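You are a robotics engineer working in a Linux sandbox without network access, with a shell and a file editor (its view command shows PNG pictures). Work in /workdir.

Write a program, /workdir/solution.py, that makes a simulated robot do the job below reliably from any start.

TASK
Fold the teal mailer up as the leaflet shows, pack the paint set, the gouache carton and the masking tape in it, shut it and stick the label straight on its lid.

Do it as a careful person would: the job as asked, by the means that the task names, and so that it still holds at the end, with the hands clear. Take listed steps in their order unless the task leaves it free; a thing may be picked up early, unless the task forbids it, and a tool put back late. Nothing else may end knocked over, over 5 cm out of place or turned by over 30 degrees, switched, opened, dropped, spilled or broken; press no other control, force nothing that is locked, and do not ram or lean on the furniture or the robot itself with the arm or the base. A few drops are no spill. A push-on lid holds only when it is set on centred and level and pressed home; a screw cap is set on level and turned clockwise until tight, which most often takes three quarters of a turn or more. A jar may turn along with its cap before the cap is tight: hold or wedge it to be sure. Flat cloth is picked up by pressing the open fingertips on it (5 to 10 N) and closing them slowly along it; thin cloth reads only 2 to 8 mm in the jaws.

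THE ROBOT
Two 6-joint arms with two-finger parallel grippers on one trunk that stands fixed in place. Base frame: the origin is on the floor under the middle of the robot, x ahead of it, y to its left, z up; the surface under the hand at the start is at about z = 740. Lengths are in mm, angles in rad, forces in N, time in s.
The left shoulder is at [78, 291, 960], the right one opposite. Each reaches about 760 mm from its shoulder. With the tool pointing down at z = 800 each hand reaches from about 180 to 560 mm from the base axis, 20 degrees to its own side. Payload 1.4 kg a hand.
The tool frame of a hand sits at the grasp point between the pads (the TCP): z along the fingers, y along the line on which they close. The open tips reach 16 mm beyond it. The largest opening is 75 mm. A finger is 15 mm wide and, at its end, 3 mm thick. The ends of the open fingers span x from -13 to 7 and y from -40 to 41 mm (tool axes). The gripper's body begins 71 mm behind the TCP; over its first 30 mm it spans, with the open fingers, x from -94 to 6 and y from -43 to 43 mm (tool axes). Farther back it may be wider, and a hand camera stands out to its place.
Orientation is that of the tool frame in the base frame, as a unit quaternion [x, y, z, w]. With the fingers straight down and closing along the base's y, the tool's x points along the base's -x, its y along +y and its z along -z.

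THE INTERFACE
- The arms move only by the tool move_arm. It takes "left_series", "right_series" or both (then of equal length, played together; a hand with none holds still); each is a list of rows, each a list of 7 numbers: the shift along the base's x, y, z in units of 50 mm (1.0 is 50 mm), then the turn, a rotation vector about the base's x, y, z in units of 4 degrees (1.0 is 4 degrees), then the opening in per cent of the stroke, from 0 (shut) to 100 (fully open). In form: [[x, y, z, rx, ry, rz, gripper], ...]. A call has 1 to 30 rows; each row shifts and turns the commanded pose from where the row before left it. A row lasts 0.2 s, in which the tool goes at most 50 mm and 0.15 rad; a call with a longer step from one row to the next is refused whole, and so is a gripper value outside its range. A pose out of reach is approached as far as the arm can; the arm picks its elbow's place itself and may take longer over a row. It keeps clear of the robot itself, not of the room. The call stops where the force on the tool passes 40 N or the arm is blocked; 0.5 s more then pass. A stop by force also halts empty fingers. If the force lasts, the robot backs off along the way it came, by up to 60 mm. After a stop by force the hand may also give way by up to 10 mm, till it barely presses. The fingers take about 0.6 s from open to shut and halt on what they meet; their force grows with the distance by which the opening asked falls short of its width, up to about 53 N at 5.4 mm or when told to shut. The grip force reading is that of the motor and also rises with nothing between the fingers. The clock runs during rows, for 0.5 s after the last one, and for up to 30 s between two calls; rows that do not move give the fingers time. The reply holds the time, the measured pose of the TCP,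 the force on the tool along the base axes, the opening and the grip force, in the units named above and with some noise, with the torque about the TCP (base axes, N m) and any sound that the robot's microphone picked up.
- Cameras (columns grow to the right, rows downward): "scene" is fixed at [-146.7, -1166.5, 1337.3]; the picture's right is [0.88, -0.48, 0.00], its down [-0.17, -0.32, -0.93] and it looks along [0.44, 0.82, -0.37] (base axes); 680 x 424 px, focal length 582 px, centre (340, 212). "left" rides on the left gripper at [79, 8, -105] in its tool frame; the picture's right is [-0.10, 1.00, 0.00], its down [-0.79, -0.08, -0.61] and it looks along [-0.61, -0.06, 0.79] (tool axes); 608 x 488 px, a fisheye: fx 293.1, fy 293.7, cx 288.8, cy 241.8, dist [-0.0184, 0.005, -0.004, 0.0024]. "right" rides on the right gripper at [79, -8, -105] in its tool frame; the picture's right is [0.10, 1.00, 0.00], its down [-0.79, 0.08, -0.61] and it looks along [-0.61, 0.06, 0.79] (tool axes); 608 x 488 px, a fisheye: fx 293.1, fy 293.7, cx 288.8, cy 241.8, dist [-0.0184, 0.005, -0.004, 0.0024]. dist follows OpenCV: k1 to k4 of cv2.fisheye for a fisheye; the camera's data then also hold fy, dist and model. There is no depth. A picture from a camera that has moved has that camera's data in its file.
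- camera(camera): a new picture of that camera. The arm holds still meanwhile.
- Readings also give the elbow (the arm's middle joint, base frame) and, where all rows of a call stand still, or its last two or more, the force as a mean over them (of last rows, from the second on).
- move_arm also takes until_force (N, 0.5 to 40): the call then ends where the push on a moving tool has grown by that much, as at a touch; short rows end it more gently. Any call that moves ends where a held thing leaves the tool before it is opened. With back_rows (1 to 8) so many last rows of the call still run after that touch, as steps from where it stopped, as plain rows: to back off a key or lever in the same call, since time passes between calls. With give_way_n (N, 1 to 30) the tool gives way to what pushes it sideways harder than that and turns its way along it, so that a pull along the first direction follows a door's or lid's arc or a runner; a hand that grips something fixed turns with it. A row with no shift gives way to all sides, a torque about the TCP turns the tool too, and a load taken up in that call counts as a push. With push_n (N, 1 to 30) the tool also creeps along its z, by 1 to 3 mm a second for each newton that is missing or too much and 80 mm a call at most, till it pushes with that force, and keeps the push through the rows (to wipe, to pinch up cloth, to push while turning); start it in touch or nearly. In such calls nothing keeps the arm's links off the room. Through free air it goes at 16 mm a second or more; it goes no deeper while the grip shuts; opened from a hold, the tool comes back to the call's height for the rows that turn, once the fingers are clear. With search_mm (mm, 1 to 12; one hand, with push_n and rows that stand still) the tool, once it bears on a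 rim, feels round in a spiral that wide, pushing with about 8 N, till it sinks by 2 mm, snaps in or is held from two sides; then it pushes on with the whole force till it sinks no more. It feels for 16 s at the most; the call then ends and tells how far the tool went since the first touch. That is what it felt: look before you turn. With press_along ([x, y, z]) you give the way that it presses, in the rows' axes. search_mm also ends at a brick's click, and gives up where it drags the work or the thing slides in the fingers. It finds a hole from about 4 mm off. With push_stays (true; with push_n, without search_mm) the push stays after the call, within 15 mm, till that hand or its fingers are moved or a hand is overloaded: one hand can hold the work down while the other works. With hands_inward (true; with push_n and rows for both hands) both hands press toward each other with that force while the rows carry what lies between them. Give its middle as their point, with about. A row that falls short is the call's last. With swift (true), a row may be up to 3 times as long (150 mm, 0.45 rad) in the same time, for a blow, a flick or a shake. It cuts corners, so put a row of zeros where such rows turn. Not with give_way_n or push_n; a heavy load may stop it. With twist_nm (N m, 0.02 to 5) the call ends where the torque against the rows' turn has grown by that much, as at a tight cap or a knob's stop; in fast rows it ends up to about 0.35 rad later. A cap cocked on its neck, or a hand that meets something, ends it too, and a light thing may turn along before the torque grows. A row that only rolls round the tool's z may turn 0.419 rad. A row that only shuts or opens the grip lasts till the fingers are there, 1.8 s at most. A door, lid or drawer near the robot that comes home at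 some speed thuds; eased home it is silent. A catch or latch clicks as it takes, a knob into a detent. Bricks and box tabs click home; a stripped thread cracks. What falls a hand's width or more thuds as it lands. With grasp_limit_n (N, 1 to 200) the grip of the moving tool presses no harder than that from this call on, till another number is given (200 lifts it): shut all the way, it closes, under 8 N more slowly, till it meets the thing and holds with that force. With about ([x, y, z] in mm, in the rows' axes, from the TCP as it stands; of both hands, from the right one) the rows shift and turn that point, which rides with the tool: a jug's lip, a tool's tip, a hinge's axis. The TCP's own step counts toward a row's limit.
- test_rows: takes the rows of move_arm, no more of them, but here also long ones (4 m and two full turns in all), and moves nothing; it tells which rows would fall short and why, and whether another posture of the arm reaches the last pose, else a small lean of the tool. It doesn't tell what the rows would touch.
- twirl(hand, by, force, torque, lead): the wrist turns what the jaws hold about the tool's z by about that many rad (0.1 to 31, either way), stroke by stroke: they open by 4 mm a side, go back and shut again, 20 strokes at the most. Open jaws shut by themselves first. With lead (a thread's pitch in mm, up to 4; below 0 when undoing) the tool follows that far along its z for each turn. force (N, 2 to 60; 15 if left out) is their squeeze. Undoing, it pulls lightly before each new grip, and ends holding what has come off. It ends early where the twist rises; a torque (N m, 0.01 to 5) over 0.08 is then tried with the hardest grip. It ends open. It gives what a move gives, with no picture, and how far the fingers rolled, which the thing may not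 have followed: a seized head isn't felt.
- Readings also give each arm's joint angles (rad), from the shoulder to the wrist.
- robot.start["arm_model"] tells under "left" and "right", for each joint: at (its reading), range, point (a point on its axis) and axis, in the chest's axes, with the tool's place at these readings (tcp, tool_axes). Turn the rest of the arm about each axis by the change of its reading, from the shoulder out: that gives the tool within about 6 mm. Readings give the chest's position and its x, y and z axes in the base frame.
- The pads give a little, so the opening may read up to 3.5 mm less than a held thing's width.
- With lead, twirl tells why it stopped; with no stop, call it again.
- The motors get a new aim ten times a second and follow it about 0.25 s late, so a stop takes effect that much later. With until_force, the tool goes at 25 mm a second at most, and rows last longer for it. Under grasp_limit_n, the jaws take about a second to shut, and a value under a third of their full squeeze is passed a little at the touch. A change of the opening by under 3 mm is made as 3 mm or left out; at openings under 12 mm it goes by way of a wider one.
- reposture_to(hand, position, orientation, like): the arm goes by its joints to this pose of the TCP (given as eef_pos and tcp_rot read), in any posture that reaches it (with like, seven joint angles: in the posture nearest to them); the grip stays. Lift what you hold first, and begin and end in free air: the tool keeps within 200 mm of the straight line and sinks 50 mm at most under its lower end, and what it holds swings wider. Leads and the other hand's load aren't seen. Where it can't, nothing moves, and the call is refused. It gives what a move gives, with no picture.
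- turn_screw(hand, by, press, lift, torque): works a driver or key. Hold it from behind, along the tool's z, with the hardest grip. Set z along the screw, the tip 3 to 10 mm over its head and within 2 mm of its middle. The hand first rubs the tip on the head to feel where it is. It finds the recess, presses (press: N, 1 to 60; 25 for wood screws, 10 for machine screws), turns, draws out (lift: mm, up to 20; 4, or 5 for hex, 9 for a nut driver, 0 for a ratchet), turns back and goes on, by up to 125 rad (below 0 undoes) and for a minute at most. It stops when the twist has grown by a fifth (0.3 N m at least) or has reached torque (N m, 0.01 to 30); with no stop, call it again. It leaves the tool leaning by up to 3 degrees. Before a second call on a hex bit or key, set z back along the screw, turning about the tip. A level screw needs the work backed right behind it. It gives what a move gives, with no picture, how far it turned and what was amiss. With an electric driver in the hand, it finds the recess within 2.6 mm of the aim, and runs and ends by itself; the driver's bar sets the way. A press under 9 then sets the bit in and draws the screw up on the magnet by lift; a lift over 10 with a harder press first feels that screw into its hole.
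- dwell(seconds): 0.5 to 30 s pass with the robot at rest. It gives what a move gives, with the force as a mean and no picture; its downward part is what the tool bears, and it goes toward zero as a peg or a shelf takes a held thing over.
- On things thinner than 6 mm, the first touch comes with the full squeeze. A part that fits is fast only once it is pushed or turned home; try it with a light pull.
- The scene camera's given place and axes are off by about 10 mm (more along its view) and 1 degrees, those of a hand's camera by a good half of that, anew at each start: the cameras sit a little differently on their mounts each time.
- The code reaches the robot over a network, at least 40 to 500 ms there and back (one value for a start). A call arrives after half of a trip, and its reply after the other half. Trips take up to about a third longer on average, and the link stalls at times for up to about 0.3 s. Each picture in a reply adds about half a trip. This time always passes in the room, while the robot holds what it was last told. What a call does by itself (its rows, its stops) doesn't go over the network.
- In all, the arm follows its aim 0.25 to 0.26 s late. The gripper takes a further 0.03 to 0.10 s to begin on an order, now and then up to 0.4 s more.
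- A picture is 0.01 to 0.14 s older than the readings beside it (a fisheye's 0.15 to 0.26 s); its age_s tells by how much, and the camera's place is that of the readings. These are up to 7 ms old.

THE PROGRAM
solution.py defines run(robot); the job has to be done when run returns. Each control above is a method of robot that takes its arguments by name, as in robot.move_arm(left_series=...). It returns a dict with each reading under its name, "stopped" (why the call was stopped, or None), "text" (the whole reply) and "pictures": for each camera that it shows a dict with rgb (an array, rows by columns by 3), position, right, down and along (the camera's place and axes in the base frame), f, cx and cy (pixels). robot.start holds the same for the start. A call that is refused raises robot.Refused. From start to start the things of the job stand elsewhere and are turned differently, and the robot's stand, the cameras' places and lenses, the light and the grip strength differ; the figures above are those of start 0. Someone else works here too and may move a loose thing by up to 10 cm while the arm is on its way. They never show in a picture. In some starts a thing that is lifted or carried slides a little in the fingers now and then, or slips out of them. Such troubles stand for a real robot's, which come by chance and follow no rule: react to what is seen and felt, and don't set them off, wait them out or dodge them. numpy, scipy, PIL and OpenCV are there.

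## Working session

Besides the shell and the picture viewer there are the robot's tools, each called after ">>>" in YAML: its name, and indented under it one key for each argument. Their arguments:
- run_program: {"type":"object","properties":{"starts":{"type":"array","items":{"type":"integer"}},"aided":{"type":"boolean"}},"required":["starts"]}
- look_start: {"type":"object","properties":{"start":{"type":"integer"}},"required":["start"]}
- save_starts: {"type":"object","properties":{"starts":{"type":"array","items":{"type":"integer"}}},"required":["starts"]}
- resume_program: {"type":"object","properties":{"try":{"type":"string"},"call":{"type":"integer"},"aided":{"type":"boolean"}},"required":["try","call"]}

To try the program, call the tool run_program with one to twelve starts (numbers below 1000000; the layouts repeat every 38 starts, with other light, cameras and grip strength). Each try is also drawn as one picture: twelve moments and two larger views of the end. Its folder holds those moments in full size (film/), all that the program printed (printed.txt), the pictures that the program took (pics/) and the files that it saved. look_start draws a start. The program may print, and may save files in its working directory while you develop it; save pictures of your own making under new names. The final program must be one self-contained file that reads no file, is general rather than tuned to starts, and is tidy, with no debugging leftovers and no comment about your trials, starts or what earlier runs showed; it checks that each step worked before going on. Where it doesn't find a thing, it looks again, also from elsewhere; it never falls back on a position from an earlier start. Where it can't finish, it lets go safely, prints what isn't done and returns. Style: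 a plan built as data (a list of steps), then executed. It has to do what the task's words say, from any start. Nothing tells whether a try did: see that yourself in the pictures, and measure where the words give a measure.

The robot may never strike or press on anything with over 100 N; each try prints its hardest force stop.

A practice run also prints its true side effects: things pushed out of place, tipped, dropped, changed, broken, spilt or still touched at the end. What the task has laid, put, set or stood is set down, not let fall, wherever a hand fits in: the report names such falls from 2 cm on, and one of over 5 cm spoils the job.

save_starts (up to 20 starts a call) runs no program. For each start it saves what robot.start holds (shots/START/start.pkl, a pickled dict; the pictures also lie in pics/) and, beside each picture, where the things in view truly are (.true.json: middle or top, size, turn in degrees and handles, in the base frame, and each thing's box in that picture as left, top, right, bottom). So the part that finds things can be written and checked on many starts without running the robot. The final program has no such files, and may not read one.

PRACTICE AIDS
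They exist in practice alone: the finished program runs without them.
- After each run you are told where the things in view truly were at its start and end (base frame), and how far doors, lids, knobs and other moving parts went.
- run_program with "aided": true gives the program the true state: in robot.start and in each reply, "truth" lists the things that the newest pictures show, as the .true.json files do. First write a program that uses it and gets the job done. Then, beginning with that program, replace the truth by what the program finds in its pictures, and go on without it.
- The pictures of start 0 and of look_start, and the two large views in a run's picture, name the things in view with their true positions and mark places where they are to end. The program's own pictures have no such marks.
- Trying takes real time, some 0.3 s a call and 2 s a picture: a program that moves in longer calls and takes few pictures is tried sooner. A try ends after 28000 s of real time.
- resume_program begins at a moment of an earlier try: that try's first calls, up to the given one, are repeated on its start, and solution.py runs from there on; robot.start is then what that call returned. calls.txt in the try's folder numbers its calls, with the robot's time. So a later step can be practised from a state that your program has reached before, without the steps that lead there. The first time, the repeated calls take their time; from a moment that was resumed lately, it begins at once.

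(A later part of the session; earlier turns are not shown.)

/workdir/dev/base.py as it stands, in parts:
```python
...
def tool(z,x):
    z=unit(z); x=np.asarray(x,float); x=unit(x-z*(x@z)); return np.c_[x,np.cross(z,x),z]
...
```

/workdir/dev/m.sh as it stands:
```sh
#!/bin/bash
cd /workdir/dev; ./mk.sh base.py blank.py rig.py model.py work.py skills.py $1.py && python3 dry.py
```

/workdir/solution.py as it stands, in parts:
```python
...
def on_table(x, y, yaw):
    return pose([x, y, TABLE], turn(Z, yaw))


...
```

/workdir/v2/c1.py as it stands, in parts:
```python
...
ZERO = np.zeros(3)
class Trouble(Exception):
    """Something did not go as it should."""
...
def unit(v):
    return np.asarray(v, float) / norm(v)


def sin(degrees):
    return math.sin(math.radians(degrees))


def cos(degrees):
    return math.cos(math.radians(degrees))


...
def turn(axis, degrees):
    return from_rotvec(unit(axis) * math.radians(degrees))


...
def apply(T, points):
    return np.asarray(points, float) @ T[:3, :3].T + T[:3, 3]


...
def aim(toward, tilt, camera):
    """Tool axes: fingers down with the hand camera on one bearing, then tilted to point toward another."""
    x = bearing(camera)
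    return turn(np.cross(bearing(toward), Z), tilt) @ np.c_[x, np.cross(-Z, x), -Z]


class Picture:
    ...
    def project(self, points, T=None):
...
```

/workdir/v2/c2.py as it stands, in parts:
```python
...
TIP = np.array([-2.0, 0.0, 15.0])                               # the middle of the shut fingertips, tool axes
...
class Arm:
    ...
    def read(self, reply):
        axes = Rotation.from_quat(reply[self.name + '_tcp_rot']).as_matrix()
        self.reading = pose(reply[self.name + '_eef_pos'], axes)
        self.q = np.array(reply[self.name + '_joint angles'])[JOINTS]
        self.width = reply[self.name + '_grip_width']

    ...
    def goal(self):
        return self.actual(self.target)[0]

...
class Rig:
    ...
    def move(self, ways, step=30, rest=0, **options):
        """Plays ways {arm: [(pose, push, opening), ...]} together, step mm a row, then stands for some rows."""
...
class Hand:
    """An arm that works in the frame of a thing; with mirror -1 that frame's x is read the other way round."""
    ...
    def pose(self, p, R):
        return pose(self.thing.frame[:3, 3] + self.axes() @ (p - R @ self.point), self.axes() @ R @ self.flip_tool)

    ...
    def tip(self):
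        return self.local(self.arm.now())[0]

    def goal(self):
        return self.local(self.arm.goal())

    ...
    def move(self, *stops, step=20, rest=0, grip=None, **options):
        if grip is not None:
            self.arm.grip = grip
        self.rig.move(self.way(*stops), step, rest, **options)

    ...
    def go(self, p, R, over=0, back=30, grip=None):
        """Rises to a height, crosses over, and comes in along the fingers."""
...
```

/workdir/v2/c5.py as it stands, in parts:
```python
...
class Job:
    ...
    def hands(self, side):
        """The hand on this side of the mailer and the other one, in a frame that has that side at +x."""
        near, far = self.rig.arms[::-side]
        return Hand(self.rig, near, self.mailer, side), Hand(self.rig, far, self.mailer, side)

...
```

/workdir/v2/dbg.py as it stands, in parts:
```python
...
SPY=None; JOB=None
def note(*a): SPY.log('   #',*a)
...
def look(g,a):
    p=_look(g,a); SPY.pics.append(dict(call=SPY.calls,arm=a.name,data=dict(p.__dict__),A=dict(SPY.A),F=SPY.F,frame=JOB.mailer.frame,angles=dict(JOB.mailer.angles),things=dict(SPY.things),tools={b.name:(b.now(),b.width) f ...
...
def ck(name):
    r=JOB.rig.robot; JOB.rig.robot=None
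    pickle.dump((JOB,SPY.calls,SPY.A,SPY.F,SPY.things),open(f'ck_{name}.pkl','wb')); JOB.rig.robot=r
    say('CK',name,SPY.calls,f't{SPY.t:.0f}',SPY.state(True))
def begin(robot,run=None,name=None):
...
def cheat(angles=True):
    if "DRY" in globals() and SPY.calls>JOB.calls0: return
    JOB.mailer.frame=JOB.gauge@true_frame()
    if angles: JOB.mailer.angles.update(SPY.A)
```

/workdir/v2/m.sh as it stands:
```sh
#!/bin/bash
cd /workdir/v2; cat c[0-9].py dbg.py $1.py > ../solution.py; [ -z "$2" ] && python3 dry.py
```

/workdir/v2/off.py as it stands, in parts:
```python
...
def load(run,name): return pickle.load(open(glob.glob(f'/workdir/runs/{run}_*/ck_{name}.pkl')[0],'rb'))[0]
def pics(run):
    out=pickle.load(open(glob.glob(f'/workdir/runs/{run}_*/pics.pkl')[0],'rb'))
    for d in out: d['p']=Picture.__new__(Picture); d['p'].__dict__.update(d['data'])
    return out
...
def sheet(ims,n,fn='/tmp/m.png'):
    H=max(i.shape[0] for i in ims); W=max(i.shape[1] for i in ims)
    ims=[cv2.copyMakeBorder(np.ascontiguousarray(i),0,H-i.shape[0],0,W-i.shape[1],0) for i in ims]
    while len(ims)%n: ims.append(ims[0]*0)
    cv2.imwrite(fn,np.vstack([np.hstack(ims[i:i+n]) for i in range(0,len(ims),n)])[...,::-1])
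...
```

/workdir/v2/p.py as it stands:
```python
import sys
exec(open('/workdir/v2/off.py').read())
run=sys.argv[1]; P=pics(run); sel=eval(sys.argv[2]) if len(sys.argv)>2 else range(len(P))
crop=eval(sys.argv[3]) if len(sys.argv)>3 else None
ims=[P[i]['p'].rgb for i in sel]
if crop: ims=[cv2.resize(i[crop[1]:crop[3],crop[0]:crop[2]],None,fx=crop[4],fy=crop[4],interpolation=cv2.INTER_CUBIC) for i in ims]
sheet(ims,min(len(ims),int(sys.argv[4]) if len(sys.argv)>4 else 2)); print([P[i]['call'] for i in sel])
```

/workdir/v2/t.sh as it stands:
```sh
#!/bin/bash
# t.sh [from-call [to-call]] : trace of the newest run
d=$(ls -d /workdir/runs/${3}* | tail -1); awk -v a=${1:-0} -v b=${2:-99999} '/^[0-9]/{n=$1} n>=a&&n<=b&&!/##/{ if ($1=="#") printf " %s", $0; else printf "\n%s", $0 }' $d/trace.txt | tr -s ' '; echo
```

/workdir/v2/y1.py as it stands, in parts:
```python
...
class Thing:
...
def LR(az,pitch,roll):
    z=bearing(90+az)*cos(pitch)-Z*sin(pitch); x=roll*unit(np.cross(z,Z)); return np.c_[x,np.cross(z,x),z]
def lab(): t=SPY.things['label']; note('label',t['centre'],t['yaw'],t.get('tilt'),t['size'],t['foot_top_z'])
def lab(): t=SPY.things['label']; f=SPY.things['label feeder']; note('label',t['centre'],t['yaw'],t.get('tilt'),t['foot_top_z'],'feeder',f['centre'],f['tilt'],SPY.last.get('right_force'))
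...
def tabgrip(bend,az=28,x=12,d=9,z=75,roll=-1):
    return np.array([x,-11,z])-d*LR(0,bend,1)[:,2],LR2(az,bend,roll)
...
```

>>> resume_program:
  try: "121_start11"
  call: 418
  aided: true

```text
start 11: the program ran to its end; ended at 935 s after 9 calls; force stops 0; side effects: pc label is still touched; picture: runs/122_start11/film.png
truly, at the start (base frame, mm): teal mailer middle [424.0, 25.0, 741.0], turned -67.0 degrees; paint set middle [518.0, 330.0, 750.0], turned 20.0 degrees; teal mailer inside top [428.0, 27.0, 743.0], turned -67.0 degrees; gouache carton middle [405.0, 340.0, 751.0], turned 161.0 degrees; masking tape middle [441.0, 507.0, 749.0], turned 161.0 degrees; label middle [473.0, -305.0, 815.0], turned -85.0 degrees; teal mailer left inner wall middle [353.0, 193.0, 741.0], turned to 0.0 degrees (shut 90.0, open 0.0); sienna watercolour pan middle [393.0, -558.0, 752.0], turned -91.0 degrees; teal mailer left wall top middle [365.0, 165.0, 741.0], turned to 0.0 degrees (shut 90.0, open 0.0); teal mailer left outer wall middle [377.0, 136.0, 741.0], turned to -0.0 degrees (shut 90.0, open 0.0); lime watercolour pan middle [457.0, -557.0, 752.0], turned -84.0 degrees; rose watercolour pan middle [393.0, -603.0, 752.0], turned -90.0 degrees; teal mailer left front ear middle [303.0, 98.0, 741.0], turned to -0.0 degrees (shut 90.0, open 0.0); label feeder middle [523.0, -301.0, 777.0], turned -85.0 degrees; teal mailer left back ear middle [455.0, 163.0, 741.0], turned to 0.0 degrees (shut 90.0, open 0.0); grey watercolour pan middle [457.0, -605.0, 752.0], turned -93.0 degrees
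truly, at the end (base frame, mm): teal mailer middle [391.0, 29.0, 741.0], turned -90.0 degrees; label middle [382.0, 27.0, 863.0], turned -91.0 degrees; teal mailer lid middle [391.0, 29.0, 795.0], turned to 90.5 degrees (shut 90.0, open 0.0); teal mailer left wall top middle [391.0, 119.0, 796.0], turned to 92.8 degrees (shut 90.0, open 0.0); teal mailer tuck flap middle [337.0, 29.0, 769.0], turned to 89.0 degrees (shut 90.0, open 0.0); teal mailer front wall middle [334.0, 29.0, 769.0], turned to 89.1 degrees (shut 90.0, open 0.0); teal mailer right wall top middle [391.0, -62.0, 797.0], turned to 82.8 degrees (shut 90.0, open 0.0); teal mailer left outer wall middle [391.0, 122.0, 769.0], turned to 89.5 degrees (shut 90.0, open 0.0); teal mailer left inner wall middle [391.0, 115.0, 769.0], turned to 86.5 degrees (shut 90.0, open 0.0); teal mailer left lid wing middle [391.0, 108.0, 775.0], turned to 97.5 degrees (shut 90.0, open 0.0); teal mailer right inner wall middle [391.0, -58.0, 770.0], turned to 96.4 degrees (shut 90.0, open 0.0); teal mailer right outer wall middle [391.0, -65.0, 769.0], turned to 89.5 degrees (shut 90.0, open 0.0); teal mailer back wall middle [447.0, 29.0, 769.0], turned to 91.3 degrees (shut 90.0, open 0.0); label feeder middle [523.0, -301.0, 777.0], turned -85.0 degrees; mailer leaflet middle [754.0, 402.0, 873.0], turned -89.0 degrees
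truly, parts that move: teal mailer left inner wall turns from 90 (shut) to 0 (open) degrees: 0 at the start, 0 to 86.5 on the way, 86.5 at the end; teal mailer left wall top turns from 90 (shut) to 0 (open) degrees: 0 at the start, 0 to 92.8 on the way, 92.8 at the end; teal mailer left outer wall turns from 90 (shut) to 0 (open) degrees: -0 at the start, -0 to 89.5 on the way, 89.5 at the end; teal mailer left front ear turns from 90 (shut) to 0 (open) degrees: -0 at the start, -0 to 89.5 on the way, 89.5 at the end; teal mailer left back ear turns from 90 (shut) to 0 (open) degrees: 0 at the start, 0 to 0 on the way, 0 at the end; teal mailer front wall turns from 90 (shut) to 0 (open) degrees: 89.1 at the start, 89.1 to 89.1 on the way, 89.1 at the end; teal mailer tuck flap turns from 90 (shut) to 0 (open) degrees: 89 at the start, 89 to 89 on the way, 89 at the end; teal mailer right wall top turns from 90 (shut) to 0 (open) degrees: 82.8 at the start, 82.8 to 82.8 on the way, 82.8 at the end
CK free 423 t926 Il=86 Tl=93 Ol=90 FEl=90 BEl=90 FEr=90 Wl=98 fr=89 ba=91 Or=90 li=90 BEr=90 Tr=83 Wr=92 Ir=96 fl=89 @=(391,29,741,-90,0)
CK over 427 t934 Il=86 Tl=93 Ol=90 FEl=90 BEl=90 FEr=90 Wl=98 fr=89 ba=91 Or=90 li=90 BEr=90 Tr=83 Wr=92 Ir=96 fl=89 @=(391,29,741,-90,0)
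END 427 t934 Il=86 Tl=93 Ol=90 FEl=90 BEl=90 FEr=90 Wl=98 fr=89 ba=91 Or=90 li=90 BEr=90 Tr=83 Wr=92 Ir=96 fl=89 @=(391,29,741,-90,0) []
```

```bash
cd /workdir/v2 && ./t.sh 418 | cut -c1-220; python3 p.py 122 "range(len(P))" "(120,100,480,400,1.6)" 2
```

```text
419 R 355,9,97 e-1,-0,1 w40 | 
420 R 355,47,81 e0,2,2 w40 | 
421 R 356,48,80 e1,2,1 w0 | # 9 [0.01, 0.01, -0.03] # lab [-2.6 -6.8 85. ] 2 t 57 [ 52. 118.] fd 777.0 0
422 R 355,52,94 e0,6,15 f0,0,3 w0 | # lab [ -4.4 -4.6 100. ] 4 t 60 [ 66. 134.] fd 777.0 0
423 R 355,46,139 e1,0,0 w0 | # lab [ -2.8 -8.8 145. ] -1 t 57 [117. 174.] fd 777.0 0
424 R 16,-19,118 e1,-0,-1 w0 | # lab [ 2. -9. 123.] -1 t 54 [ 96. 151.] fd 777.0 0
425 L -146,10,102 e4,0,2 w75 | 
[426, 427]
```

View /tmp/m.png

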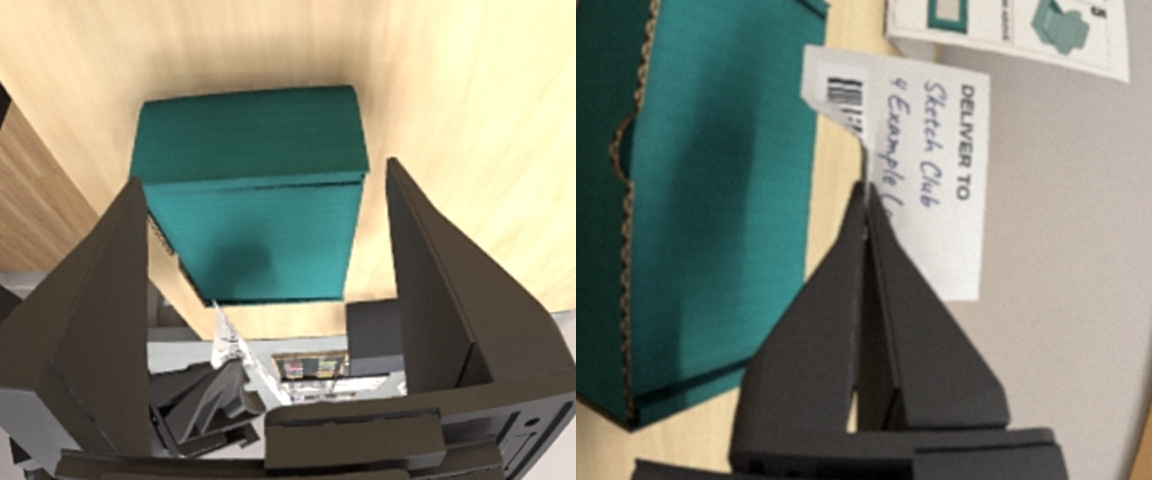

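```bash
cd /workdir/v2 && python3 - <<'E'
exec(open('off.py').read())
ims=[]
for r in range(106,121):
    try: P=pics(f'{r:03d}')
    except Exception as e: continue
    print(r,[(d['call'],d['arm'][0],d['things']['label'].get('tilt'),d['things']['label']['foot_top_z'],round(d['tools']['right'][1])) for d in P])
E
```

```text
106 [(420, 'r', 0, [815.0, 816.0], 44), (423, 'r', 0, [815.0, 816.0], 44), (424, 'l', 0, [815.0, 816.0], 44)]
107 [(422, 'l', 0, [815.0, 816.0], 50), (424, 'l', 0, [815.0, 818.0], 14)]
108 [(422, 'l', 0, [815.0, 816.0], 50), (424, 'l', 0, [815.0, 822.0], 14), (426, 'r', 0, [815.0, 832.0], 0), (427, 'l', 0, [815.0, 832.0], 0), (429, 'l', 0, [815.0, 832.0], 0), (431, 'l', 0, [815.0, 833.0], 0), (433, 'r', 9, [826.0, 851.0], 0), (434, 'l', 9, [826.0, 851.0], 0)]
109 [(435, 'l', 0, [815.0, 832.0], 0)]
110 [(436, 'l', 0, [815.0, 816.0], 0)]
111 [(436, 'l', 0, [815.0, 825.0], 0)]
112 [(423, 'l', 0, [815.0, 827.0], 0)]
113 [(423, 'l', 0, [815.0, 827.0], 0), (430, 'l', 0, [815.0, 827.0], 0)]
114 [(45, 'r', 0, [815.0, 816.0], 30), (47, 'r', 7, [812.0, 825.0], 0), (50, 'r', 24, [831.0, 867.0], 0)]
115 [(46, 'r', 0, [815.0, 831.0], 0), (55, 'r', 3, [816.0, 834.0], 3)]
116 [(47, 'r', 0, [815.0, 831.0], 0), (55, 'r', 0, [815.0, 831.0], 0), (63, 'r', 0, [815.0, 825.0], 0), (71, 'r', 13, [815.0, 836.0], 0)]
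117 [(68, 'r', 0, [740.0, 741.0], 0)]
118 []
119 [(86, 'r', 0, [815.0, 816.0], 30)]
120 [(49, 'r', 28, [805.0, 851.0], 0)]
```

```bash
cd /workdir/v2 && python3 - <<'E'
exec(open('off.py').read())
ims=[]
for r,c in ((108,426),(108,433),(114,50),(116,47),(116,71),(120,49)):
    d=[d for d in pics(f'{r:03d}') if d['call']==c][0]
    ims.append(cv2.resize(d['p'].rgb[110:330,190:410],None,fx=1.8,fy=1.8,interpolation=cv2.INTER_CUBIC))
sheet(ims,3)
E
./t.sh 418 440 108 | cut -c1-200
```

```text
419 R 340,13,118 e-1,-1,1 w50 | 
420 L 149,63,118 e0,-2,2 w75 | 
421 R 338,50,82 e-1,1,-0 w50 | # label [473.0, -305.0, 815.0] -85.0 0 [80.0, 66.0, 0.0] [815.0, 816.0]
423 R 339,46,77 e-0,-3,-5 w14 | # label [474.0, -305.0, 819.0] -85.0 0 [80.0, 66.0, 0.0] [815.0, 822.0]
425 R 340,46,81 e0,-3,-1 w0 | # label [476.0, -306.0, 823.0] -85.0 0 [80.0, 66.0, 0.0] [815.0, 832.0]
428 R 339,43,81 e-0,-9,-21 w0 | # label [473.0, -305.0, 824.0] -86.0 0 [80.0, 66.0, 0.0] [815.0, 832.0]
430 R 338,33,81 e-1,-26,-41 w0 | # label [463.0, -305.0, 824.0] -86.0 0 [80.0, 66.0, 0.0] [815.0, 833.0]
432 R 338,23,98 e-1,-36,-54 w0 | # label [453.0, -306.0, 839.0] -86.0 9 [80.0, 66.0, 0.0] [826.0, 851.0]
```

View /tmp/m.png

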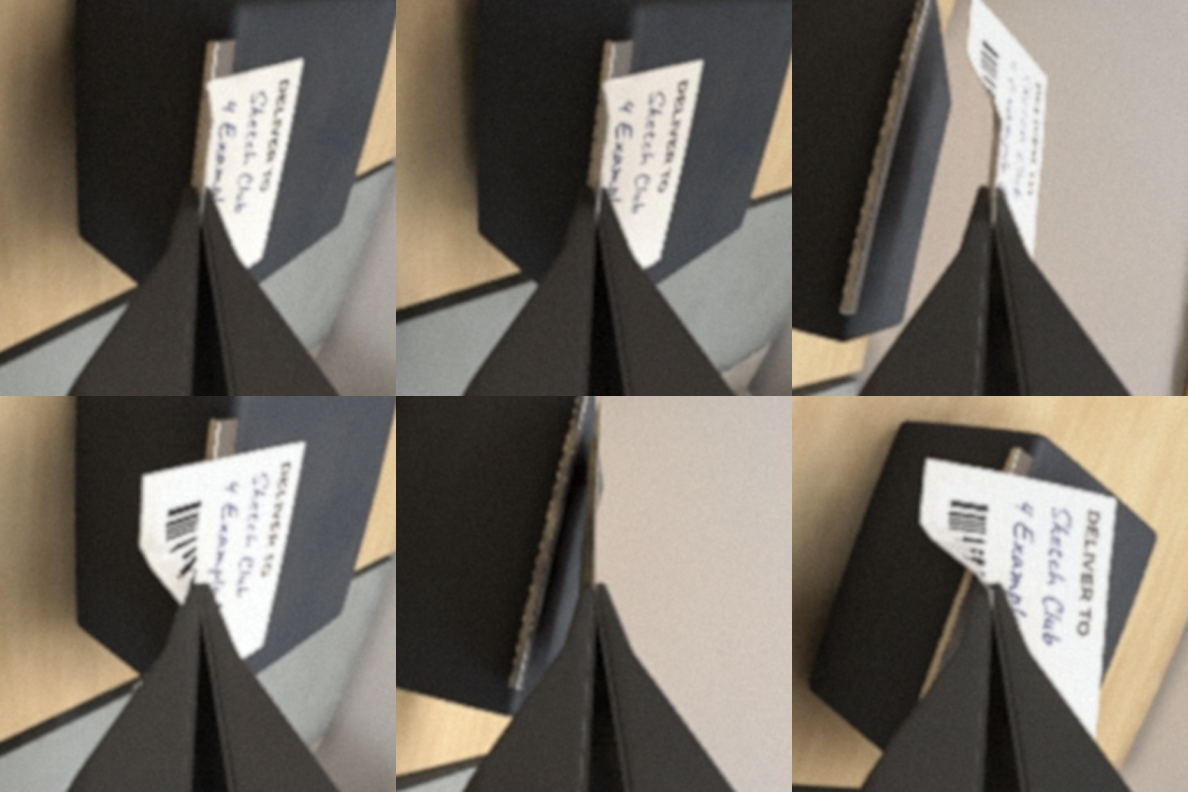

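```bash
cd /workdir/v2 && cat > x33.py <<'E'
exec(open('/workdir/v2/y1.py').read())
def peek(L,at,tool):
    """puts the left camera 130 mm from a point"""
    C=pose(ZERO,tool)@L.arm.mount; d=unit(C[:3,2]-0.35*C[:3,1]); return at-d*150-C[:3,3]+tool@TIP,tool
def experiment(robot):
    j=begin(robot,'122','over'); rig=j.rig; h,L=j.hands(1); F=j.mailer.frame
    p,R=tabgrip(28,35,15,z=170); h.move((p,R),rest=2); lab(F)
    L.go(np.array([-90,0,160.]),aim(0,70,180),150,back=0); rig.look(rig.left)
    L.go(np.array([-90,60,120.]),aim(-30,80,150),150,back=0); rig.look(rig.left); lab(F)
    h.move((p,R),grip=8,rest=6); rig.look(rig.left); rig.look(rig.right); lab(F)
    h.move((p,R),grip=30,rest=6); rig.look(rig.left); rig.look(rig.right); lab(F)
E
./m.sh x33; grep 'GAP\|JOI\|BODY\|HIT\|TROU\|Err' /tmp/dry/trace.txt | cut -c1-200
```

```text
END 438 t12 @=(391,29,741,-90,0) []
```

>>> resume_program:
  try: "122_start11"
  call: 427
  aided: true

```text
start 11: the program ran to its end; ended at 948 s after 11 calls; force stops 0; side effects: pc label is still touched; picture: runs/123_start11/film.png
truly, at the start (base frame, mm): teal mailer middle [424.0, 25.0, 741.0], turned -67.0 degrees; paint set middle [518.0, 330.0, 750.0], turned 20.0 degrees; teal mailer inside top [428.0, 27.0, 743.0], turned -67.0 degrees; gouache carton middle [405.0, 340.0, 751.0], turned 161.0 degrees; masking tape middle [441.0, 507.0, 749.0], turned 161.0 degrees; label middle [473.0, -305.0, 815.0], turned -85.0 degrees; teal mailer left inner wall middle [353.0, 193.0, 741.0], turned to 0.0 degrees (shut 90.0, open 0.0); sienna watercolour pan middle [393.0, -558.0, 752.0], turned -91.0 degrees; teal mailer left wall top middle [365.0, 165.0, 741.0], turned to 0.0 degrees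 (shut 90.0, open 0.0); teal mailer left outer wall middle [377.0, 136.0, 741.0], turned to -0.0 degrees (shut 90.0, open 0.0); lime watercolour pan middle [457.0, -557.0, 752.0], turned -84.0 degrees; rose watercolour pan middle [393.0, -603.0, 752.0], turned -90.0 degrees; teal mailer left front ear middle [303.0, 98.0, 741.0], turned to -0.0 degrees (shut 90.0, open 0.0); label feeder middle [523.0, -301.0, 777.0], turned -85.0 degrees; teal mailer left back ear middle [455.0, 163.0, 741.0], turned to 0.0 degrees (shut 90.0, open 0.0); grey watercolour pan middle [457.0, -605.0, 752.0], turned -93.0 degrees
truly, at the end (base frame, mm): teal mailer middle [391.0, 29.0, 741.0], turned -90.0 degrees; label middle [365.0, 15.0, 881.0], turned -46.0 degrees; teal mailer left wall top middle [391.0, 119.0, 796.0], turned to 92.8 degrees (shut 90.0, open 0.0); teal mailer left lid wing middle [391.0, 108.0, 775.0], turned to 97.5 degrees (shut 90.0, open 0.0); teal mailer left outer wall middle [391.0, 122.0, 769.0], turned to 89.5 degrees (shut 90.0, open 0.0); teal mailer left inner wall middle [391.0, 115.0, 769.0], turned to 86.5 degrees (shut 90.0, open 0.0); teal mailer lid middle [391.0, 29.0, 795.0], turned to 90.5 degrees (shut 90.0, open 0.0); teal mailer back wall middle [447.0, 29.0, 769.0], turned to 91.3 degrees (shut 90.0, open 0.0); teal mailer right wall top middle [391.0, -62.0, 797.0], turned to 82.8 degrees (shut 90.0, open 0.0); teal mailer tuck flap middle [337.0, 29.0, 769.0], turned to 89.0 degrees (shut 90.0, open 0.0); teal mailer front wall middle [334.0, 29.0, 769.0], turned to 89.1 degrees (shut 90.0, open 0.0); teal mailer right inner wall middle [391.0, -58.0, 770.0], turned to 96.4 degrees (shut 90.0, open 0.0); teal mailer right outer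 wall middle [391.0, -65.0, 769.0], turned to 89.5 degrees (shut 90.0, open 0.0); label feeder middle [523.0, -301.0, 777.0], turned -85.0 degrees; mailer leaflet middle [754.0, 402.0, 873.0], turned -89.0 degrees
truly, parts that move: teal mailer left inner wall turns from 90 (shut) to 0 (open) degrees: 0 at the start, 0 to 86.5 on the way, 86.5 at the end; teal mailer left wall top turns from 90 (shut) to 0 (open) degrees: 0 at the start, 0 to 92.8 on the way, 92.8 at the end; teal mailer left outer wall turns from 90 (shut) to 0 (open) degrees: -0 at the start, -0 to 89.5 on the way, 89.5 at the end; teal mailer left front ear turns from 90 (shut) to 0 (open) degrees: -0 at the start, -0 to 89.5 on the way, 89.5 at the end; teal mailer left back ear turns from 90 (shut) to 0 (open) degrees: 0 at the start, 0 to 0 on the way, 0 at the end; teal mailer front wall turns from 90 (shut) to 0 (open) degrees: 89.1 at the start, 89.1 to 89.1 on the way, 89.1 at the end; teal mailer tuck flap turns from 90 (shut) to 0 (open) degrees: 89 at the start, 89 to 89 on the way, 89 at the end; teal mailer right wall top turns from 90 (shut) to 0 (open) degrees: 82.8 at the start, 82.8 to 82.8 on the way, 82.8 at the end
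END 438 t948 Il=86 Tl=93 Ol=90 FEl=90 BEl=90 FEr=90 Wl=98 fr=89 ba=91 Or=90 li=90 BEr=90 Tr=83 Wr=92 Ir=96 fl=89 @=(391,29,741,-90,0) []
```

```bash
cd /workdir/v2 && ./t.sh 418 | cut -c1-220; python3 - <<'E'
exec(open('off.py').read())
ims=[]
for d in pics('123'):
    c=d['p'].project(apply(d['tools']['right'][0],TIP)).round().astype(int); c=np.clip(c,[110,110],[498,378])
    ims.append(cv2.resize(d['p'].rgb[c[1]-110:c[1]+110,c[0]-110:c[0]+110],None,fx=1.8,fy=1.8,interpolation=cv2.INTER_CUBIC))
sheet(ims,3)
E
```

```text
428 R 16,-19,175 e1,0,0 w0 | # lab [ 1. -8. 179.] -1 t 54 [151. 206.] fd 777.0 0
429 L -88,-0,160 e2,-0,0 w75 | 
431 L -86,66,120 e2,3,3 w75 | # lab [ 1. -8. 179.] -1 t 54 [151. 206.] fd 777.0 0
433 R 15,-19,175 e0,0,1 w9 | # lab [ 2. -9. 155.] 1 t 54 [125. 185.] fd 777.0 0
436 R 15,-18,176 e0,1,2 w30 | # lab [ 14. -26. 141.] 44 t 102 [ 93. 190.] fd 777.0 0
```

View /tmp/m.png

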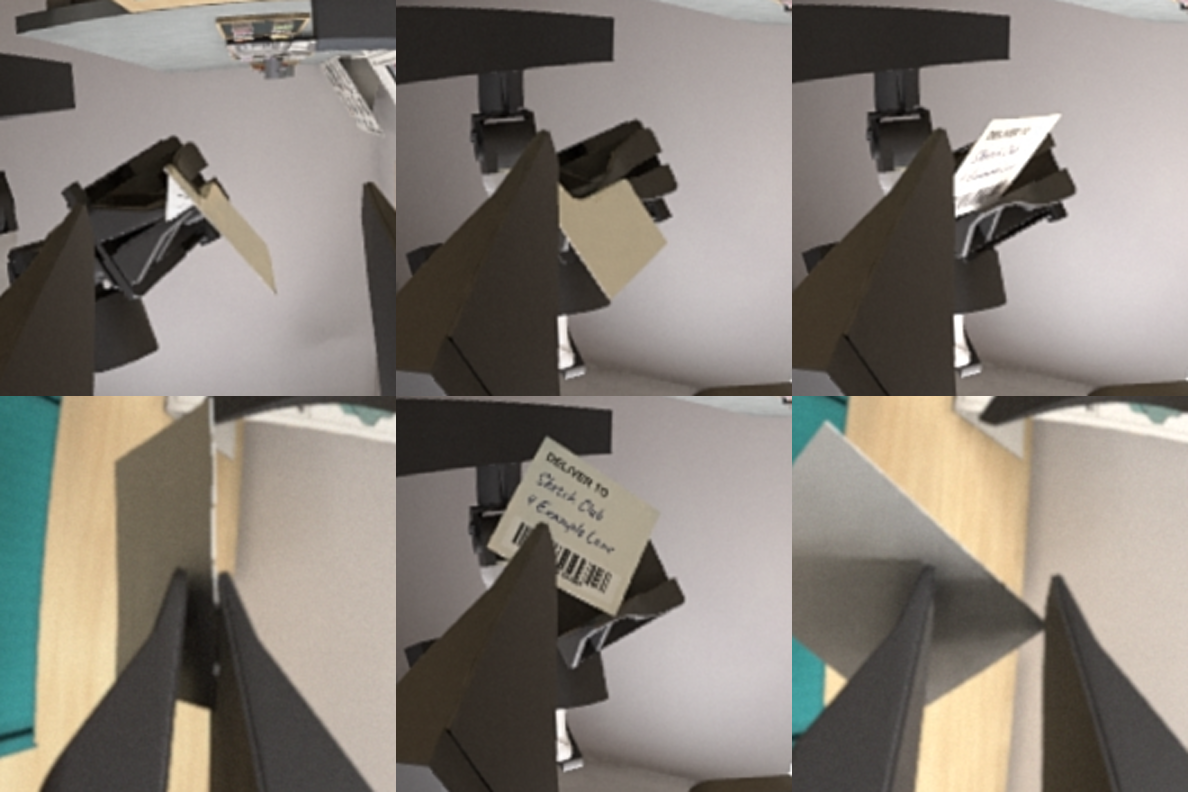

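```bash
cd /workdir/v2 && python3 - <<'E'
exec(open('off.py').read())
import re
Lf=on_table(473,-305,-85)
for r in list(range(108,123)):
    d=glob.glob(f'/workdir/runs/{r}_*')[0]; txt=open(d+'/trace.txt').read().split('\n')
    first=int([l for l in txt if l[:1].isdigit()][0].split()[0])
    j=load('105','parked') if first>400 else load('050','cal'); F=j.mailer.frame
    G=j.gauge if first>400 else F@inv(on_table(424,25,-67))
    out=[]; prev=None
    for i,l in enumerate(txt):
        m=re.match(r'(\d+) R (-?\d+),(-?\d+),(-?\d+) e\S+( f\S+)? w(\d+)',l)
        if m:
            p=apply(inv(G@Lf)@F,[float(m[k]) for k in (2,3,4)]); w=int(m[6])
            if w<5 and (prev is None or prev>=5): out.append(f'[{m[1]}: {p[0]:.0f},{p[1]:.0f},{p[2]:.0f}]')
            elif w<5 and m[5]: out.append(m[5].strip()+f'>{p[2]:.0f}')
            prev=w
    print(r,' '.join(out))
E
for r in 115 116 117 118 119; do echo "== $r"; sed -n '/^def experiment/,$p' ../runs/${r}_*/solution.py | grep -v "j=begin\|^def\|t=SPY" | cut -c1-230; done
```

```text
108 [425: 1,-18,81]
109 [428: -0,-18,81] f-0,1,2>81 f-0,1,3>81 f-0,2,4>80 f-0,2,5>80 f-0,2,6>79 f-0,2,8>79
110 [428: -0,-17,83] f0,-1,3>84 f0,-1,3>84 f0,-0,4>85 f-0,0,4>95 f-0,1,8>107
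111 [428: 1,-17,81] f0,-2,0>80 f0,-3,0>79 f0,-4,0>80 f0,-6,0>79 f0,-8,0>79 f1,-10,0>80 f1,-13,0>81
112 [422: -1,-22,82]
113 [422: -1,-22,82] f0,0,1>82 f0,0,2>82 f0,0,3>81 f0,0,4>81 f0,0,6>81 f0,0,8>80
114 [46: 18,-13,77] f0,0,3>89 f0,0,7>107
115 [45: -1,-14,81] f0,0,3>80 f0,0,7>78 f0,0,3>80 f0,0,3>81 f0,0,3>82 f0,0,3>81 f0,0,3>81 f0,0,3>84
116 [45: 0,-16,83] f0,0,3>83 [53: 1,-15,81] f0,0,3>81 [61: -0,-12,76] f0,0,3>76 [69: 23,-23,79] f0,0,3>92
117 [45: 28,-17,84] f0,0,4>83 [52: 6,-18,87] f0,0,4>86 [59: 6,-21,88] f0,0,4>89 [66: -0,-25,77] f0,0,4>98
118 [45: 1,-15,80] f0,0,3>80 f0,0,5>79 f-1,-3,0>82 f0,0,4>79 f5,-2,0>80 f-5,2,0>81 f2,5,0>79 f0,0,-5>81 f0,0,3>82 f0,0,3>81 f0,0,3>82 f0,0,2>81 f0,0,1>79 f0,0,2>81 f0,0,4>80
119 [45: 1,-17,80] f0,0,4>79 [53: 1,-17,83] f0,0,4>83 [60: 2,-16,83] f0,0,4>82 [67: -0,-22,89] f0,0,4>88 [74: 1,-19,81] f0,0,4>81 [81: 1,-18,79] f0,0,4>78
120 [45: 0,-16,82] f0,0,3>81 f0,0,3>83 f0,0,3>89
121 [421: 12,-17,80] f0,0,3>94
122 [421: 17,-17,80] f0,0,3>94
== 115
    R=LR(0,45,-1); p=np.array([0,-11,75.])-8*R[:,2]; j.lab=(F,p,R)
    h.go(p-R[:,2]*50,R,200,back=0,grip=44)
    h.move((p,R),step=8,rest=2); lab()
    h.move((p,R),grip=0,rest=6); lab(); rig.look(rig.right); ck('pinched')
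    for a,f in ((0,3),(0,7),(0,3),(5,3),(10,3),(15,3),(22,3),(30,3)):
        h.move((p,turn(Y,a)@R,f*Z),step=8,rest=3); lab()
        if norm(h.tip()-p)>10: break
    rig.look(rig.right); ck('a')
== 116
    for az,pitch,x,d in ((0,45,0,4),(0,45,0,1),(0,24,0,3),(40,14,25,10),(40,14,22,7)):
        R=LR(az,pitch,-1); p=np.array([x,-11,75.])-d*LR(0,pitch,-1)[:,2]; note(az,pitch,d)
        h.go(p-R[:,2]*40,R,0 if az or d!=4 else 200,back=0,grip=44 if pitch>30 else 30)
        h.move((p,R),step=8,rest=2)
        try: h.move((p,R),grip=0,rest=6)
        except Trouble: pass
        h.move((p,R,3*Z),step=8,rest=3); lab(); rig.look(rig.right)
        if h.tip()[2]-p[2]>7: break
        h.move((p,R),rest=1); h.move((p,R),grip=30,rest=3); h.move((p-R[:,2]*40,R),step=5,rest=1); lab()
    ck('a')
== 117
    for az,pitch,x,d in ((0,45,28,9),(15,45,0,9),(30,45,0,9),(40,35,0,9),(40,25,0,9),(20,17,0,9),(40,14,0,9)):
        R=LR(az,pitch,-1); p=np.array([x,-11,75.])-d*LR(0,pitch*cos(az),-1)[:,2]; note(az,pitch,d)
        h.go(p-R[:,2]*40,R,200*first,back=0,grip=44 if pitch>30 else 30); first=False
        h.move((p,R),step=8,rest=2)
        try: h.move((p,R),grip=0,rest=6)
        except Trouble: pass
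        z=h.tip()[2]; h.move((p,R,4*Z),step=8,rest=3); lab()
        if h.tip()[2]-z>7: break
        h.move((p,R),rest=1); h.move((p,R),grip=30,rest=3); h.move((p-R[:,2]*40,R),step=5,rest=1)
    ck('a'); rig.look(rig.right)
== 118
    R=LR(0,35,-1); p=np.array([0,-11,75.])-8*R[:,2]
    h.go(p-R[:,2]*40,R,200,back=0,grip=36); h.move((p,R),step=8,rest=2)
    def test(name,*s,**k):
        note(name); h.move(*s,step=8,rest=4,**k); lab()
        if norm(h.tip()-p)>11: raise Trouble(name)
    test('soft',(p,R),grip=0,grasp_limit_n=4); test('up',(p,R,3*Z)); test('up',(p,R,5*Z)); test('out',(p,R,-3*Y))
    test('hard',(p,R,4*Z),grasp_limit_n=200)
    test('x',(p,R,5*X)); test('-x',(p,R,-5*X)); test('in',(p,R,5*Y)); test('down',(p,R,-5*Z))
    test('yaw',(p,turn(Z,8)@R,3*Z)); test('roll',(p,turn(Y,-10)@R,3*Z)); test('roll',(p,turn(Y,-20)@R,3*Z))
    test('back',(p,R,2*Z)); test('open',(p,R,1*Z),grip=4); test('shut',(p,R,2*Z),grip=0); test('up',(p,R,4*Z))
== 119
    for az,bend,roll,d in ((25,24,1,9),(15,45,-1,9),(28,45,-1,9),(42,45,-1,9),(42,30,-1,9),(42,20,-1,9)):
        R=LR2(az,bend,roll); b=-LR(0,bend,1)[:,2]; p=np.array([0,-11,75.])+d*b; note(az,bend,roll)
        h.go(p+b*40,R,first,back=0,grip=44 if bend>30 else 30); first=200*(roll>0)
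        h.move((p,R),step=8,rest=2)
        try: h.move((p,R),grip=0,rest=6)
        except Trouble: pass
        z=h.tip()[2]; h.move((p,R,4*Z),step=8,rest=3); lab()
        if h.tip()[2]-z>7: break
        h.move((p,R),rest=1); h.move((p,R),grip=30,rest=3); h.move((p+b*40,R),step=5,rest=1)
    ck('a'); rig.look(rig.right)
```

```bash
cd /workdir/v2 && cat >> y1.py <<'E'
def lay(j,bend,az,x,d,roll=-1):
    rig=j.rig; h,L=j.hands(1); F=j.mailer.frame
    def at(phi,up=0):
        p,R=tabgrip(bend,az,x,d,58.5,roll); return p+[0,44*(1-cos(phi)),44*sin(phi)+up],R
    h.go(*at(bend,30),130,back=0); lab(F)
    L.go(np.array([-130,10,100.]),aim(0,35,180),150,back=0,grip=75); rig.look(rig.left); rig.look(rig.right); ck('over')
    for s in ((bend,12),(bend,4),(bend,0),(bend*.66,),(bend*.33,),(0,)):
        h.move(at(*s),step=4,rest=1); lab(F)
    rig.look(rig.left); rig.look(rig.right); ck('laid')
E
cat > x32.py <<'E'
exec(open('/workdir/v2/y1.py').read())
def peel(j,bend,az=35,x=15,d=9,roll=-1,tws=(9,13,17,21)):
    rig=j.rig; t=SPY.things['label']; F=j.gauge@on_table(*t['centre'][:2],t['yaw']); h=Hand(rig,rig.right,Thing(F)); b=LR(0,bend,1)[:,2]
    p,R=tabgrip(bend,az,x,d,roll=roll); h.go(p-b*40,turn(b,roll*tws[0])@R,200,back=0,grip=44)
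    for tw in tws:
        Rt=turn(b,roll*tw)@R
        h.move((p,Rt),step=8,rest=2); h.move((p,Rt),grip=0,rest=6); z=h.tip()[2]; note(tw,SPY.last['right_ft_torque'],h.tip()); lab(F); h.move((p,Rt,3*Z),rest=2); lab(F)
        if h.tip()[2]-z>7 or 'DRY' in globals(): break
        h.move((p,Rt),rest=1); h.move((p,Rt),grip=20,rest=3)
    else: raise Trouble('stuck')
    h.move((p+Z*60,R),step=8,rest=2); lab(F)
def experiment(robot):
    j=begin(robot,'105','parked'); rig=j.rig; peel(j,28,35,26,12); ck('free'); cheat(); lay(j,28,35,26,12)
E
./m.sh x32; grep 'GAP\|JOI\|BODY\|HIT\|TROU\|Err' /tmp/dry/trace.txt | cut -c1-200
```

```text
CK free 423 t13 @=(391,29,741,-90,0)
CK over 427 t21 @=(391,29,741,-90,0)
CK laid 435 t30 @=(391,29,741,-90,0)
END 435 t30 @=(391,29,741,-90,0) [433]
433 R 26,-22,64 e0,0,0 w0 !Tr,Ir,Or |  rHIT Tr:0@1 Ir:1@1 Or:1@1
```

```bash
cd /workdir/v2 && sed -i 's/(bend\*.66,),(bend\*.33,),(0,))/(bend*.66,),(bend*.4,))/' y1.py && ./m.sh x32; grep 'GAP\|JOI\|BODY\|HIT\|TROU\|Err' /tmp/dry/trace.txt | cut -c1-200
```

```text
CK free 423 t13 @=(391,29,741,-90,0)
CK over 427 t21 @=(391,29,741,-90,0)
CK laid 434 t28 @=(391,29,741,-90,0)
END 434 t28 @=(391,29,741,-90,0) []
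```

>>> resume_program:
  try: "123_start11"
  call: 418
  aided: true

```text
start 11: the program ran to its end; ended at 942 s after 16 calls; force stops 0; side effects: pc label is still touched; pc mailer lid is still touched; picture: runs/124_start11/film.png
truly, at the start (base frame, mm): teal mailer middle [424.0, 25.0, 741.0], turned -67.0 degrees; paint set middle [518.0, 330.0, 750.0], turned 20.0 degrees; teal mailer inside top [428.0, 27.0, 743.0], turned -67.0 degrees; gouache carton middle [405.0, 340.0, 751.0], turned 161.0 degrees; masking tape middle [441.0, 507.0, 749.0], turned 161.0 degrees; label middle [473.0, -305.0, 815.0], turned -85.0 degrees; teal mailer left inner wall middle [353.0, 193.0, 741.0], turned to 0.0 degrees (shut 90.0, open 0.0); sienna watercolour pan middle [393.0, -558.0, 752.0], turned -91.0 degrees; teal mailer left wall top middle [365.0, 165.0, 741.0], turned to 0.0 degrees (shut 90.0, open 0.0); teal mailer left outer wall middle [377.0, 136.0, 741.0], turned to -0.0 degrees (shut 90.0, open 0.0); lime watercolour pan middle [457.0, -557.0, 752.0], turned -84.0 degrees; rose watercolour pan middle [393.0, -603.0, 752.0], turned -90.0 degrees; teal mailer left front ear middle [303.0, 98.0, 741.0], turned to -0.0 degrees (shut 90.0, open 0.0); label feeder middle [523.0, -301.0, 777.0], turned -85.0 degrees; teal mailer left back ear middle [455.0, 163.0, 741.0], turned to 0.0 degrees (shut 90.0, open 0.0); grey watercolour pan middle [457.0, -605.0, 752.0], turned -93.0 degrees
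truly, at the end (base frame, mm): teal mailer middle [391.0, 29.0, 741.0], turned -90.0 degrees; label middle [398.0, 25.0, 813.0], turned -94.0 degrees; teal mailer lid middle [392.0, 29.0, 804.0], turned to 80.4 degrees (shut 90.0, open 0.0); teal mailer tuck flap middle [338.0, 29.0, 788.0], turned to 97.6 degrees (shut 90.0, open 0.0); teal mailer front wall middle [334.0, 29.0, 769.0], turned to 89.2 degrees (shut 90.0, open 0.0); teal mailer right wall top middle [391.0, -62.0, 797.0], turned to 82.8 degrees (shut 90.0, open 0.0); teal mailer left wall top middle [391.0, 119.0, 796.0], turned to 92.8 degrees (shut 90.0, open 0.0); teal mailer right inner wall middle [391.0, -58.0, 770.0], turned to 96.4 degrees (shut 90.0, open 0.0); teal mailer right outer wall middle [391.0, -65.0, 769.0], turned to 89.5 degrees (shut 90.0, open 0.0); teal mailer left lid wing middle [388.0, 108.0, 785.0], turned to 97.5 degrees (shut 90.0, open 0.0); teal mailer left outer wall middle [391.0, 122.0, 769.0], turned to 89.5 degrees (shut 90.0, open 0.0); teal mailer left inner wall middle [391.0, 115.0, 769.0], turned to 86.5 degrees (shut 90.0, open 0.0); teal mailer back wall middle [447.0, 28.0, 769.0], turned to 91.3 degrees (shut 90.0, open 0.0); label feeder middle [523.0, -301.0, 777.0], turned -85.0 degrees; mailer leaflet middle [754.0, 402.0, 873.0], turned -89.0 degrees
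truly, parts that move: teal mailer left inner wall turns from 90 (shut) to 0 (open) degrees: 0 at the start, 0 to 86.5 on the way, 86.5 at the end; teal mailer left wall top turns from 90 (shut) to 0 (open) degrees: 0 at the start, 0 to 92.8 on the way, 92.8 at the end; teal mailer left outer wall turns from 90 (shut) to 0 (open) degrees: -0 at the start, -0 to 89.5 on the way, 89.5 at the end; teal mailer left front ear turns from 90 (shut) to 0 (open) degrees: -0 at the start, -0 to 89.5 on the way, 89.5 at the end; teal mailer left back ear turns from 90 (shut) to 0 (open) degrees: 0 at the start, 0 to 0 on the way, 0 at the end; teal mailer front wall turns from 90 (shut) to 0 (open) degrees: 89.1 at the start, 89.1 to 89.2 on the way, 89.2 at the end; teal mailer tuck flap turns from 90 (shut) to 0 (open) degrees: 89 at the start, 89 to 99.2 on the way, 97.6 at the end; teal mailer right wall top turns from 90 (shut) to 0 (open) degrees: 82.8 at the start, 82.8 to 82.8 on the way, 82.8 at the end
CK free 423 t926 Il=86 Tl=93 Ol=90 FEl=90 BEl=90 FEr=90 Wl=98 fr=89 ba=91 Or=90 li=90 BEr=90 Tr=83 Wr=92 Ir=96 fl=89 @=(391,29,741,-90,0)
CK over 427 t934 Il=86 Tl=93 Ol=90 FEl=90 BEl=90 FEr=90 Wl=98 fr=89 ba=91 Or=90 li=90 BEr=90 Tr=83 Wr=92 Ir=96 fl=89 @=(391,29,741,-90,0)
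CK laid 434 t941 Il=86 Tl=93 Ol=90 FEl=90 BEl=90 FEr=90 Wl=98 fr=89 ba=91 Or=90 li=80 BEr=90 Tr=83 Wr=92 Ir=96 fl=98 @=(391,29,741,-90,0)
END 434 t941 Il=86 Tl=93 Ol=90 FEl=90 BEl=90 FEr=90 Wl=98 fr=89 ba=91 Or=90 li=80 BEr=90 Tr=83 Wr=92 Ir=96 fl=98 @=(391,29,741,-90,0) []
```

```bash
cd /workdir/v2 && ./t.sh 418 | cut -c1-220; python3 p.py $(ls ../runs | tail -1 | cut -c1-3) "range(len(P))" "(150,130,450,380,1.2)" 4
```

```text
419 R 367,9,101 e-0,1,1 w44 | 
420 R 366,46,81 e0,2,1 w44 | 
421 R 366,44,82 e0,-0,1 w0 | # 9 [0.05, 0.05, 0.18] [ 26.2 -21.9 82. ] # lab [-1. 0.1 83. ] 0 t 0 [75. 90.] fd 777.0 0
422 R 366,48,94 e0,4,13 f0,0,3 w0 | # lab [-0.6 5.1 88. ] -1 t 14 [ 75. 101.] fd 777.0 0
423 R 367,44,140 e2,-0,-0 w0 | # lab [ 0.9 -1.1 125. ] -1 t 35 [103. 146.] fd 777.0 0
424 R 26,-16,116 e-0,1,1 w0 | # lab [ 4. 4. 100.] -2 t 32 [ 80. 121.] fd 777.0 0
425 L -128,11,102 e2,1,2 w75 | 
428 R 25,-16,95 e-1,1,-2 w0 | # lab [ 3. 3. 79.] -1 t 35 [ 57. 101.] fd 777.0 0
429 R 25,-15,87 e-1,1,-2 w0 | fl=90 # lab [ 3. 6. 75.] -3 t 29 [58. 93.] fd 777.0 0
430 R 26,-16,83 e-0,1,-2 w0 !li | li=78 fl=99 # lab [ 3. 7. 75.] -4 t 20 [61. 89.] fd 777.0 0
431 R 25,-16,84 e-1,3,5 w0 !li | # lab [ 3. 7. 75.] -4 t 21 [61. 89.] fd 777.0 0
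432 R 25,-16,80 e-1,4,7 w0 !li | li=80 fl=98 # lab [ 4. 7. 73.] -4 t 18 [60. 85.] fd 777.0 0
[426, 427, 433, 434]
```

View /tmp/m.png

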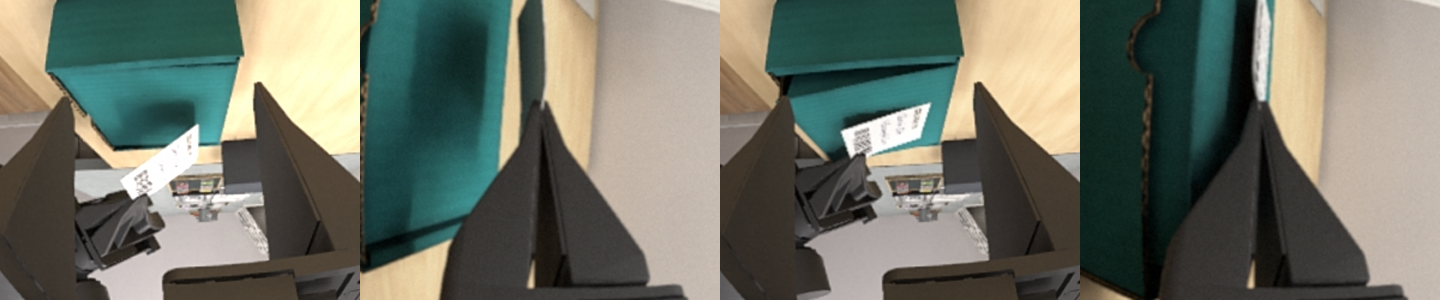

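```bash
cd /workdir/v2 && cat > x34.py <<'E'
exec(open('/workdir/v2/y1.py').read())
def experiment(robot):
    j=begin(robot,'124','over'); rig=j.rig; h,L=j.hands(1); F=j.mailer.frame; bend,az,x,d=28,35,26,12; R=aim(0,35,180)
    def at(phi,up=0):
        p,R=tabgrip(bend,az,x,d,58.5); return p+[0,44*(1-cos(phi)),44*sin(phi)+up],R
    def press(x,y,f=5): L.move(([x,y,70],R),step=15); L.move(([x,y,60],R,-Z),([x,y,60],R,-f*Z),step=4,rest=2)
    L.arm.grip=0; press(-60,-20)
    for s in ((bend,12),(bend,4),(bend,0),(bend*.66,),(bend*.4,)):
        h.move(at(*s),step=4,rest=1); lab(F)
    rig.look(rig.right); ck('laid')
    L.move(([-60,-20,60],R),([-60,-20,74],R),step=8); press(-22,15); lab(F); rig.look(rig.right); ck('pressed')
    p,Rh=h.goal(); h.move((p+Z*4,Rh),grip=10,rest=4); lab(F); rig.look(rig.right)
    for k in (1,2,3,4): h.move((p+Z*4-Rh[:,2]*12*k,Rh),step=5,rest=1); lab(F)
    rig.look(rig.right); ck('off')
E
./m.sh x34; grep 'GAP\|JOI\|BODY\|HIT\|TROU\|Err' /tmp/dry/trace.txt | cut -c1-200
```

```text
CK laid 435 t11 @=(391,29,741,-90,0)
CK pressed 439 t16 @=(391,29,741,-90,0)
CK off 446 t24 @=(391,29,741,-90,0)
END 446 t24 @=(391,29,741,-90,0) []
```

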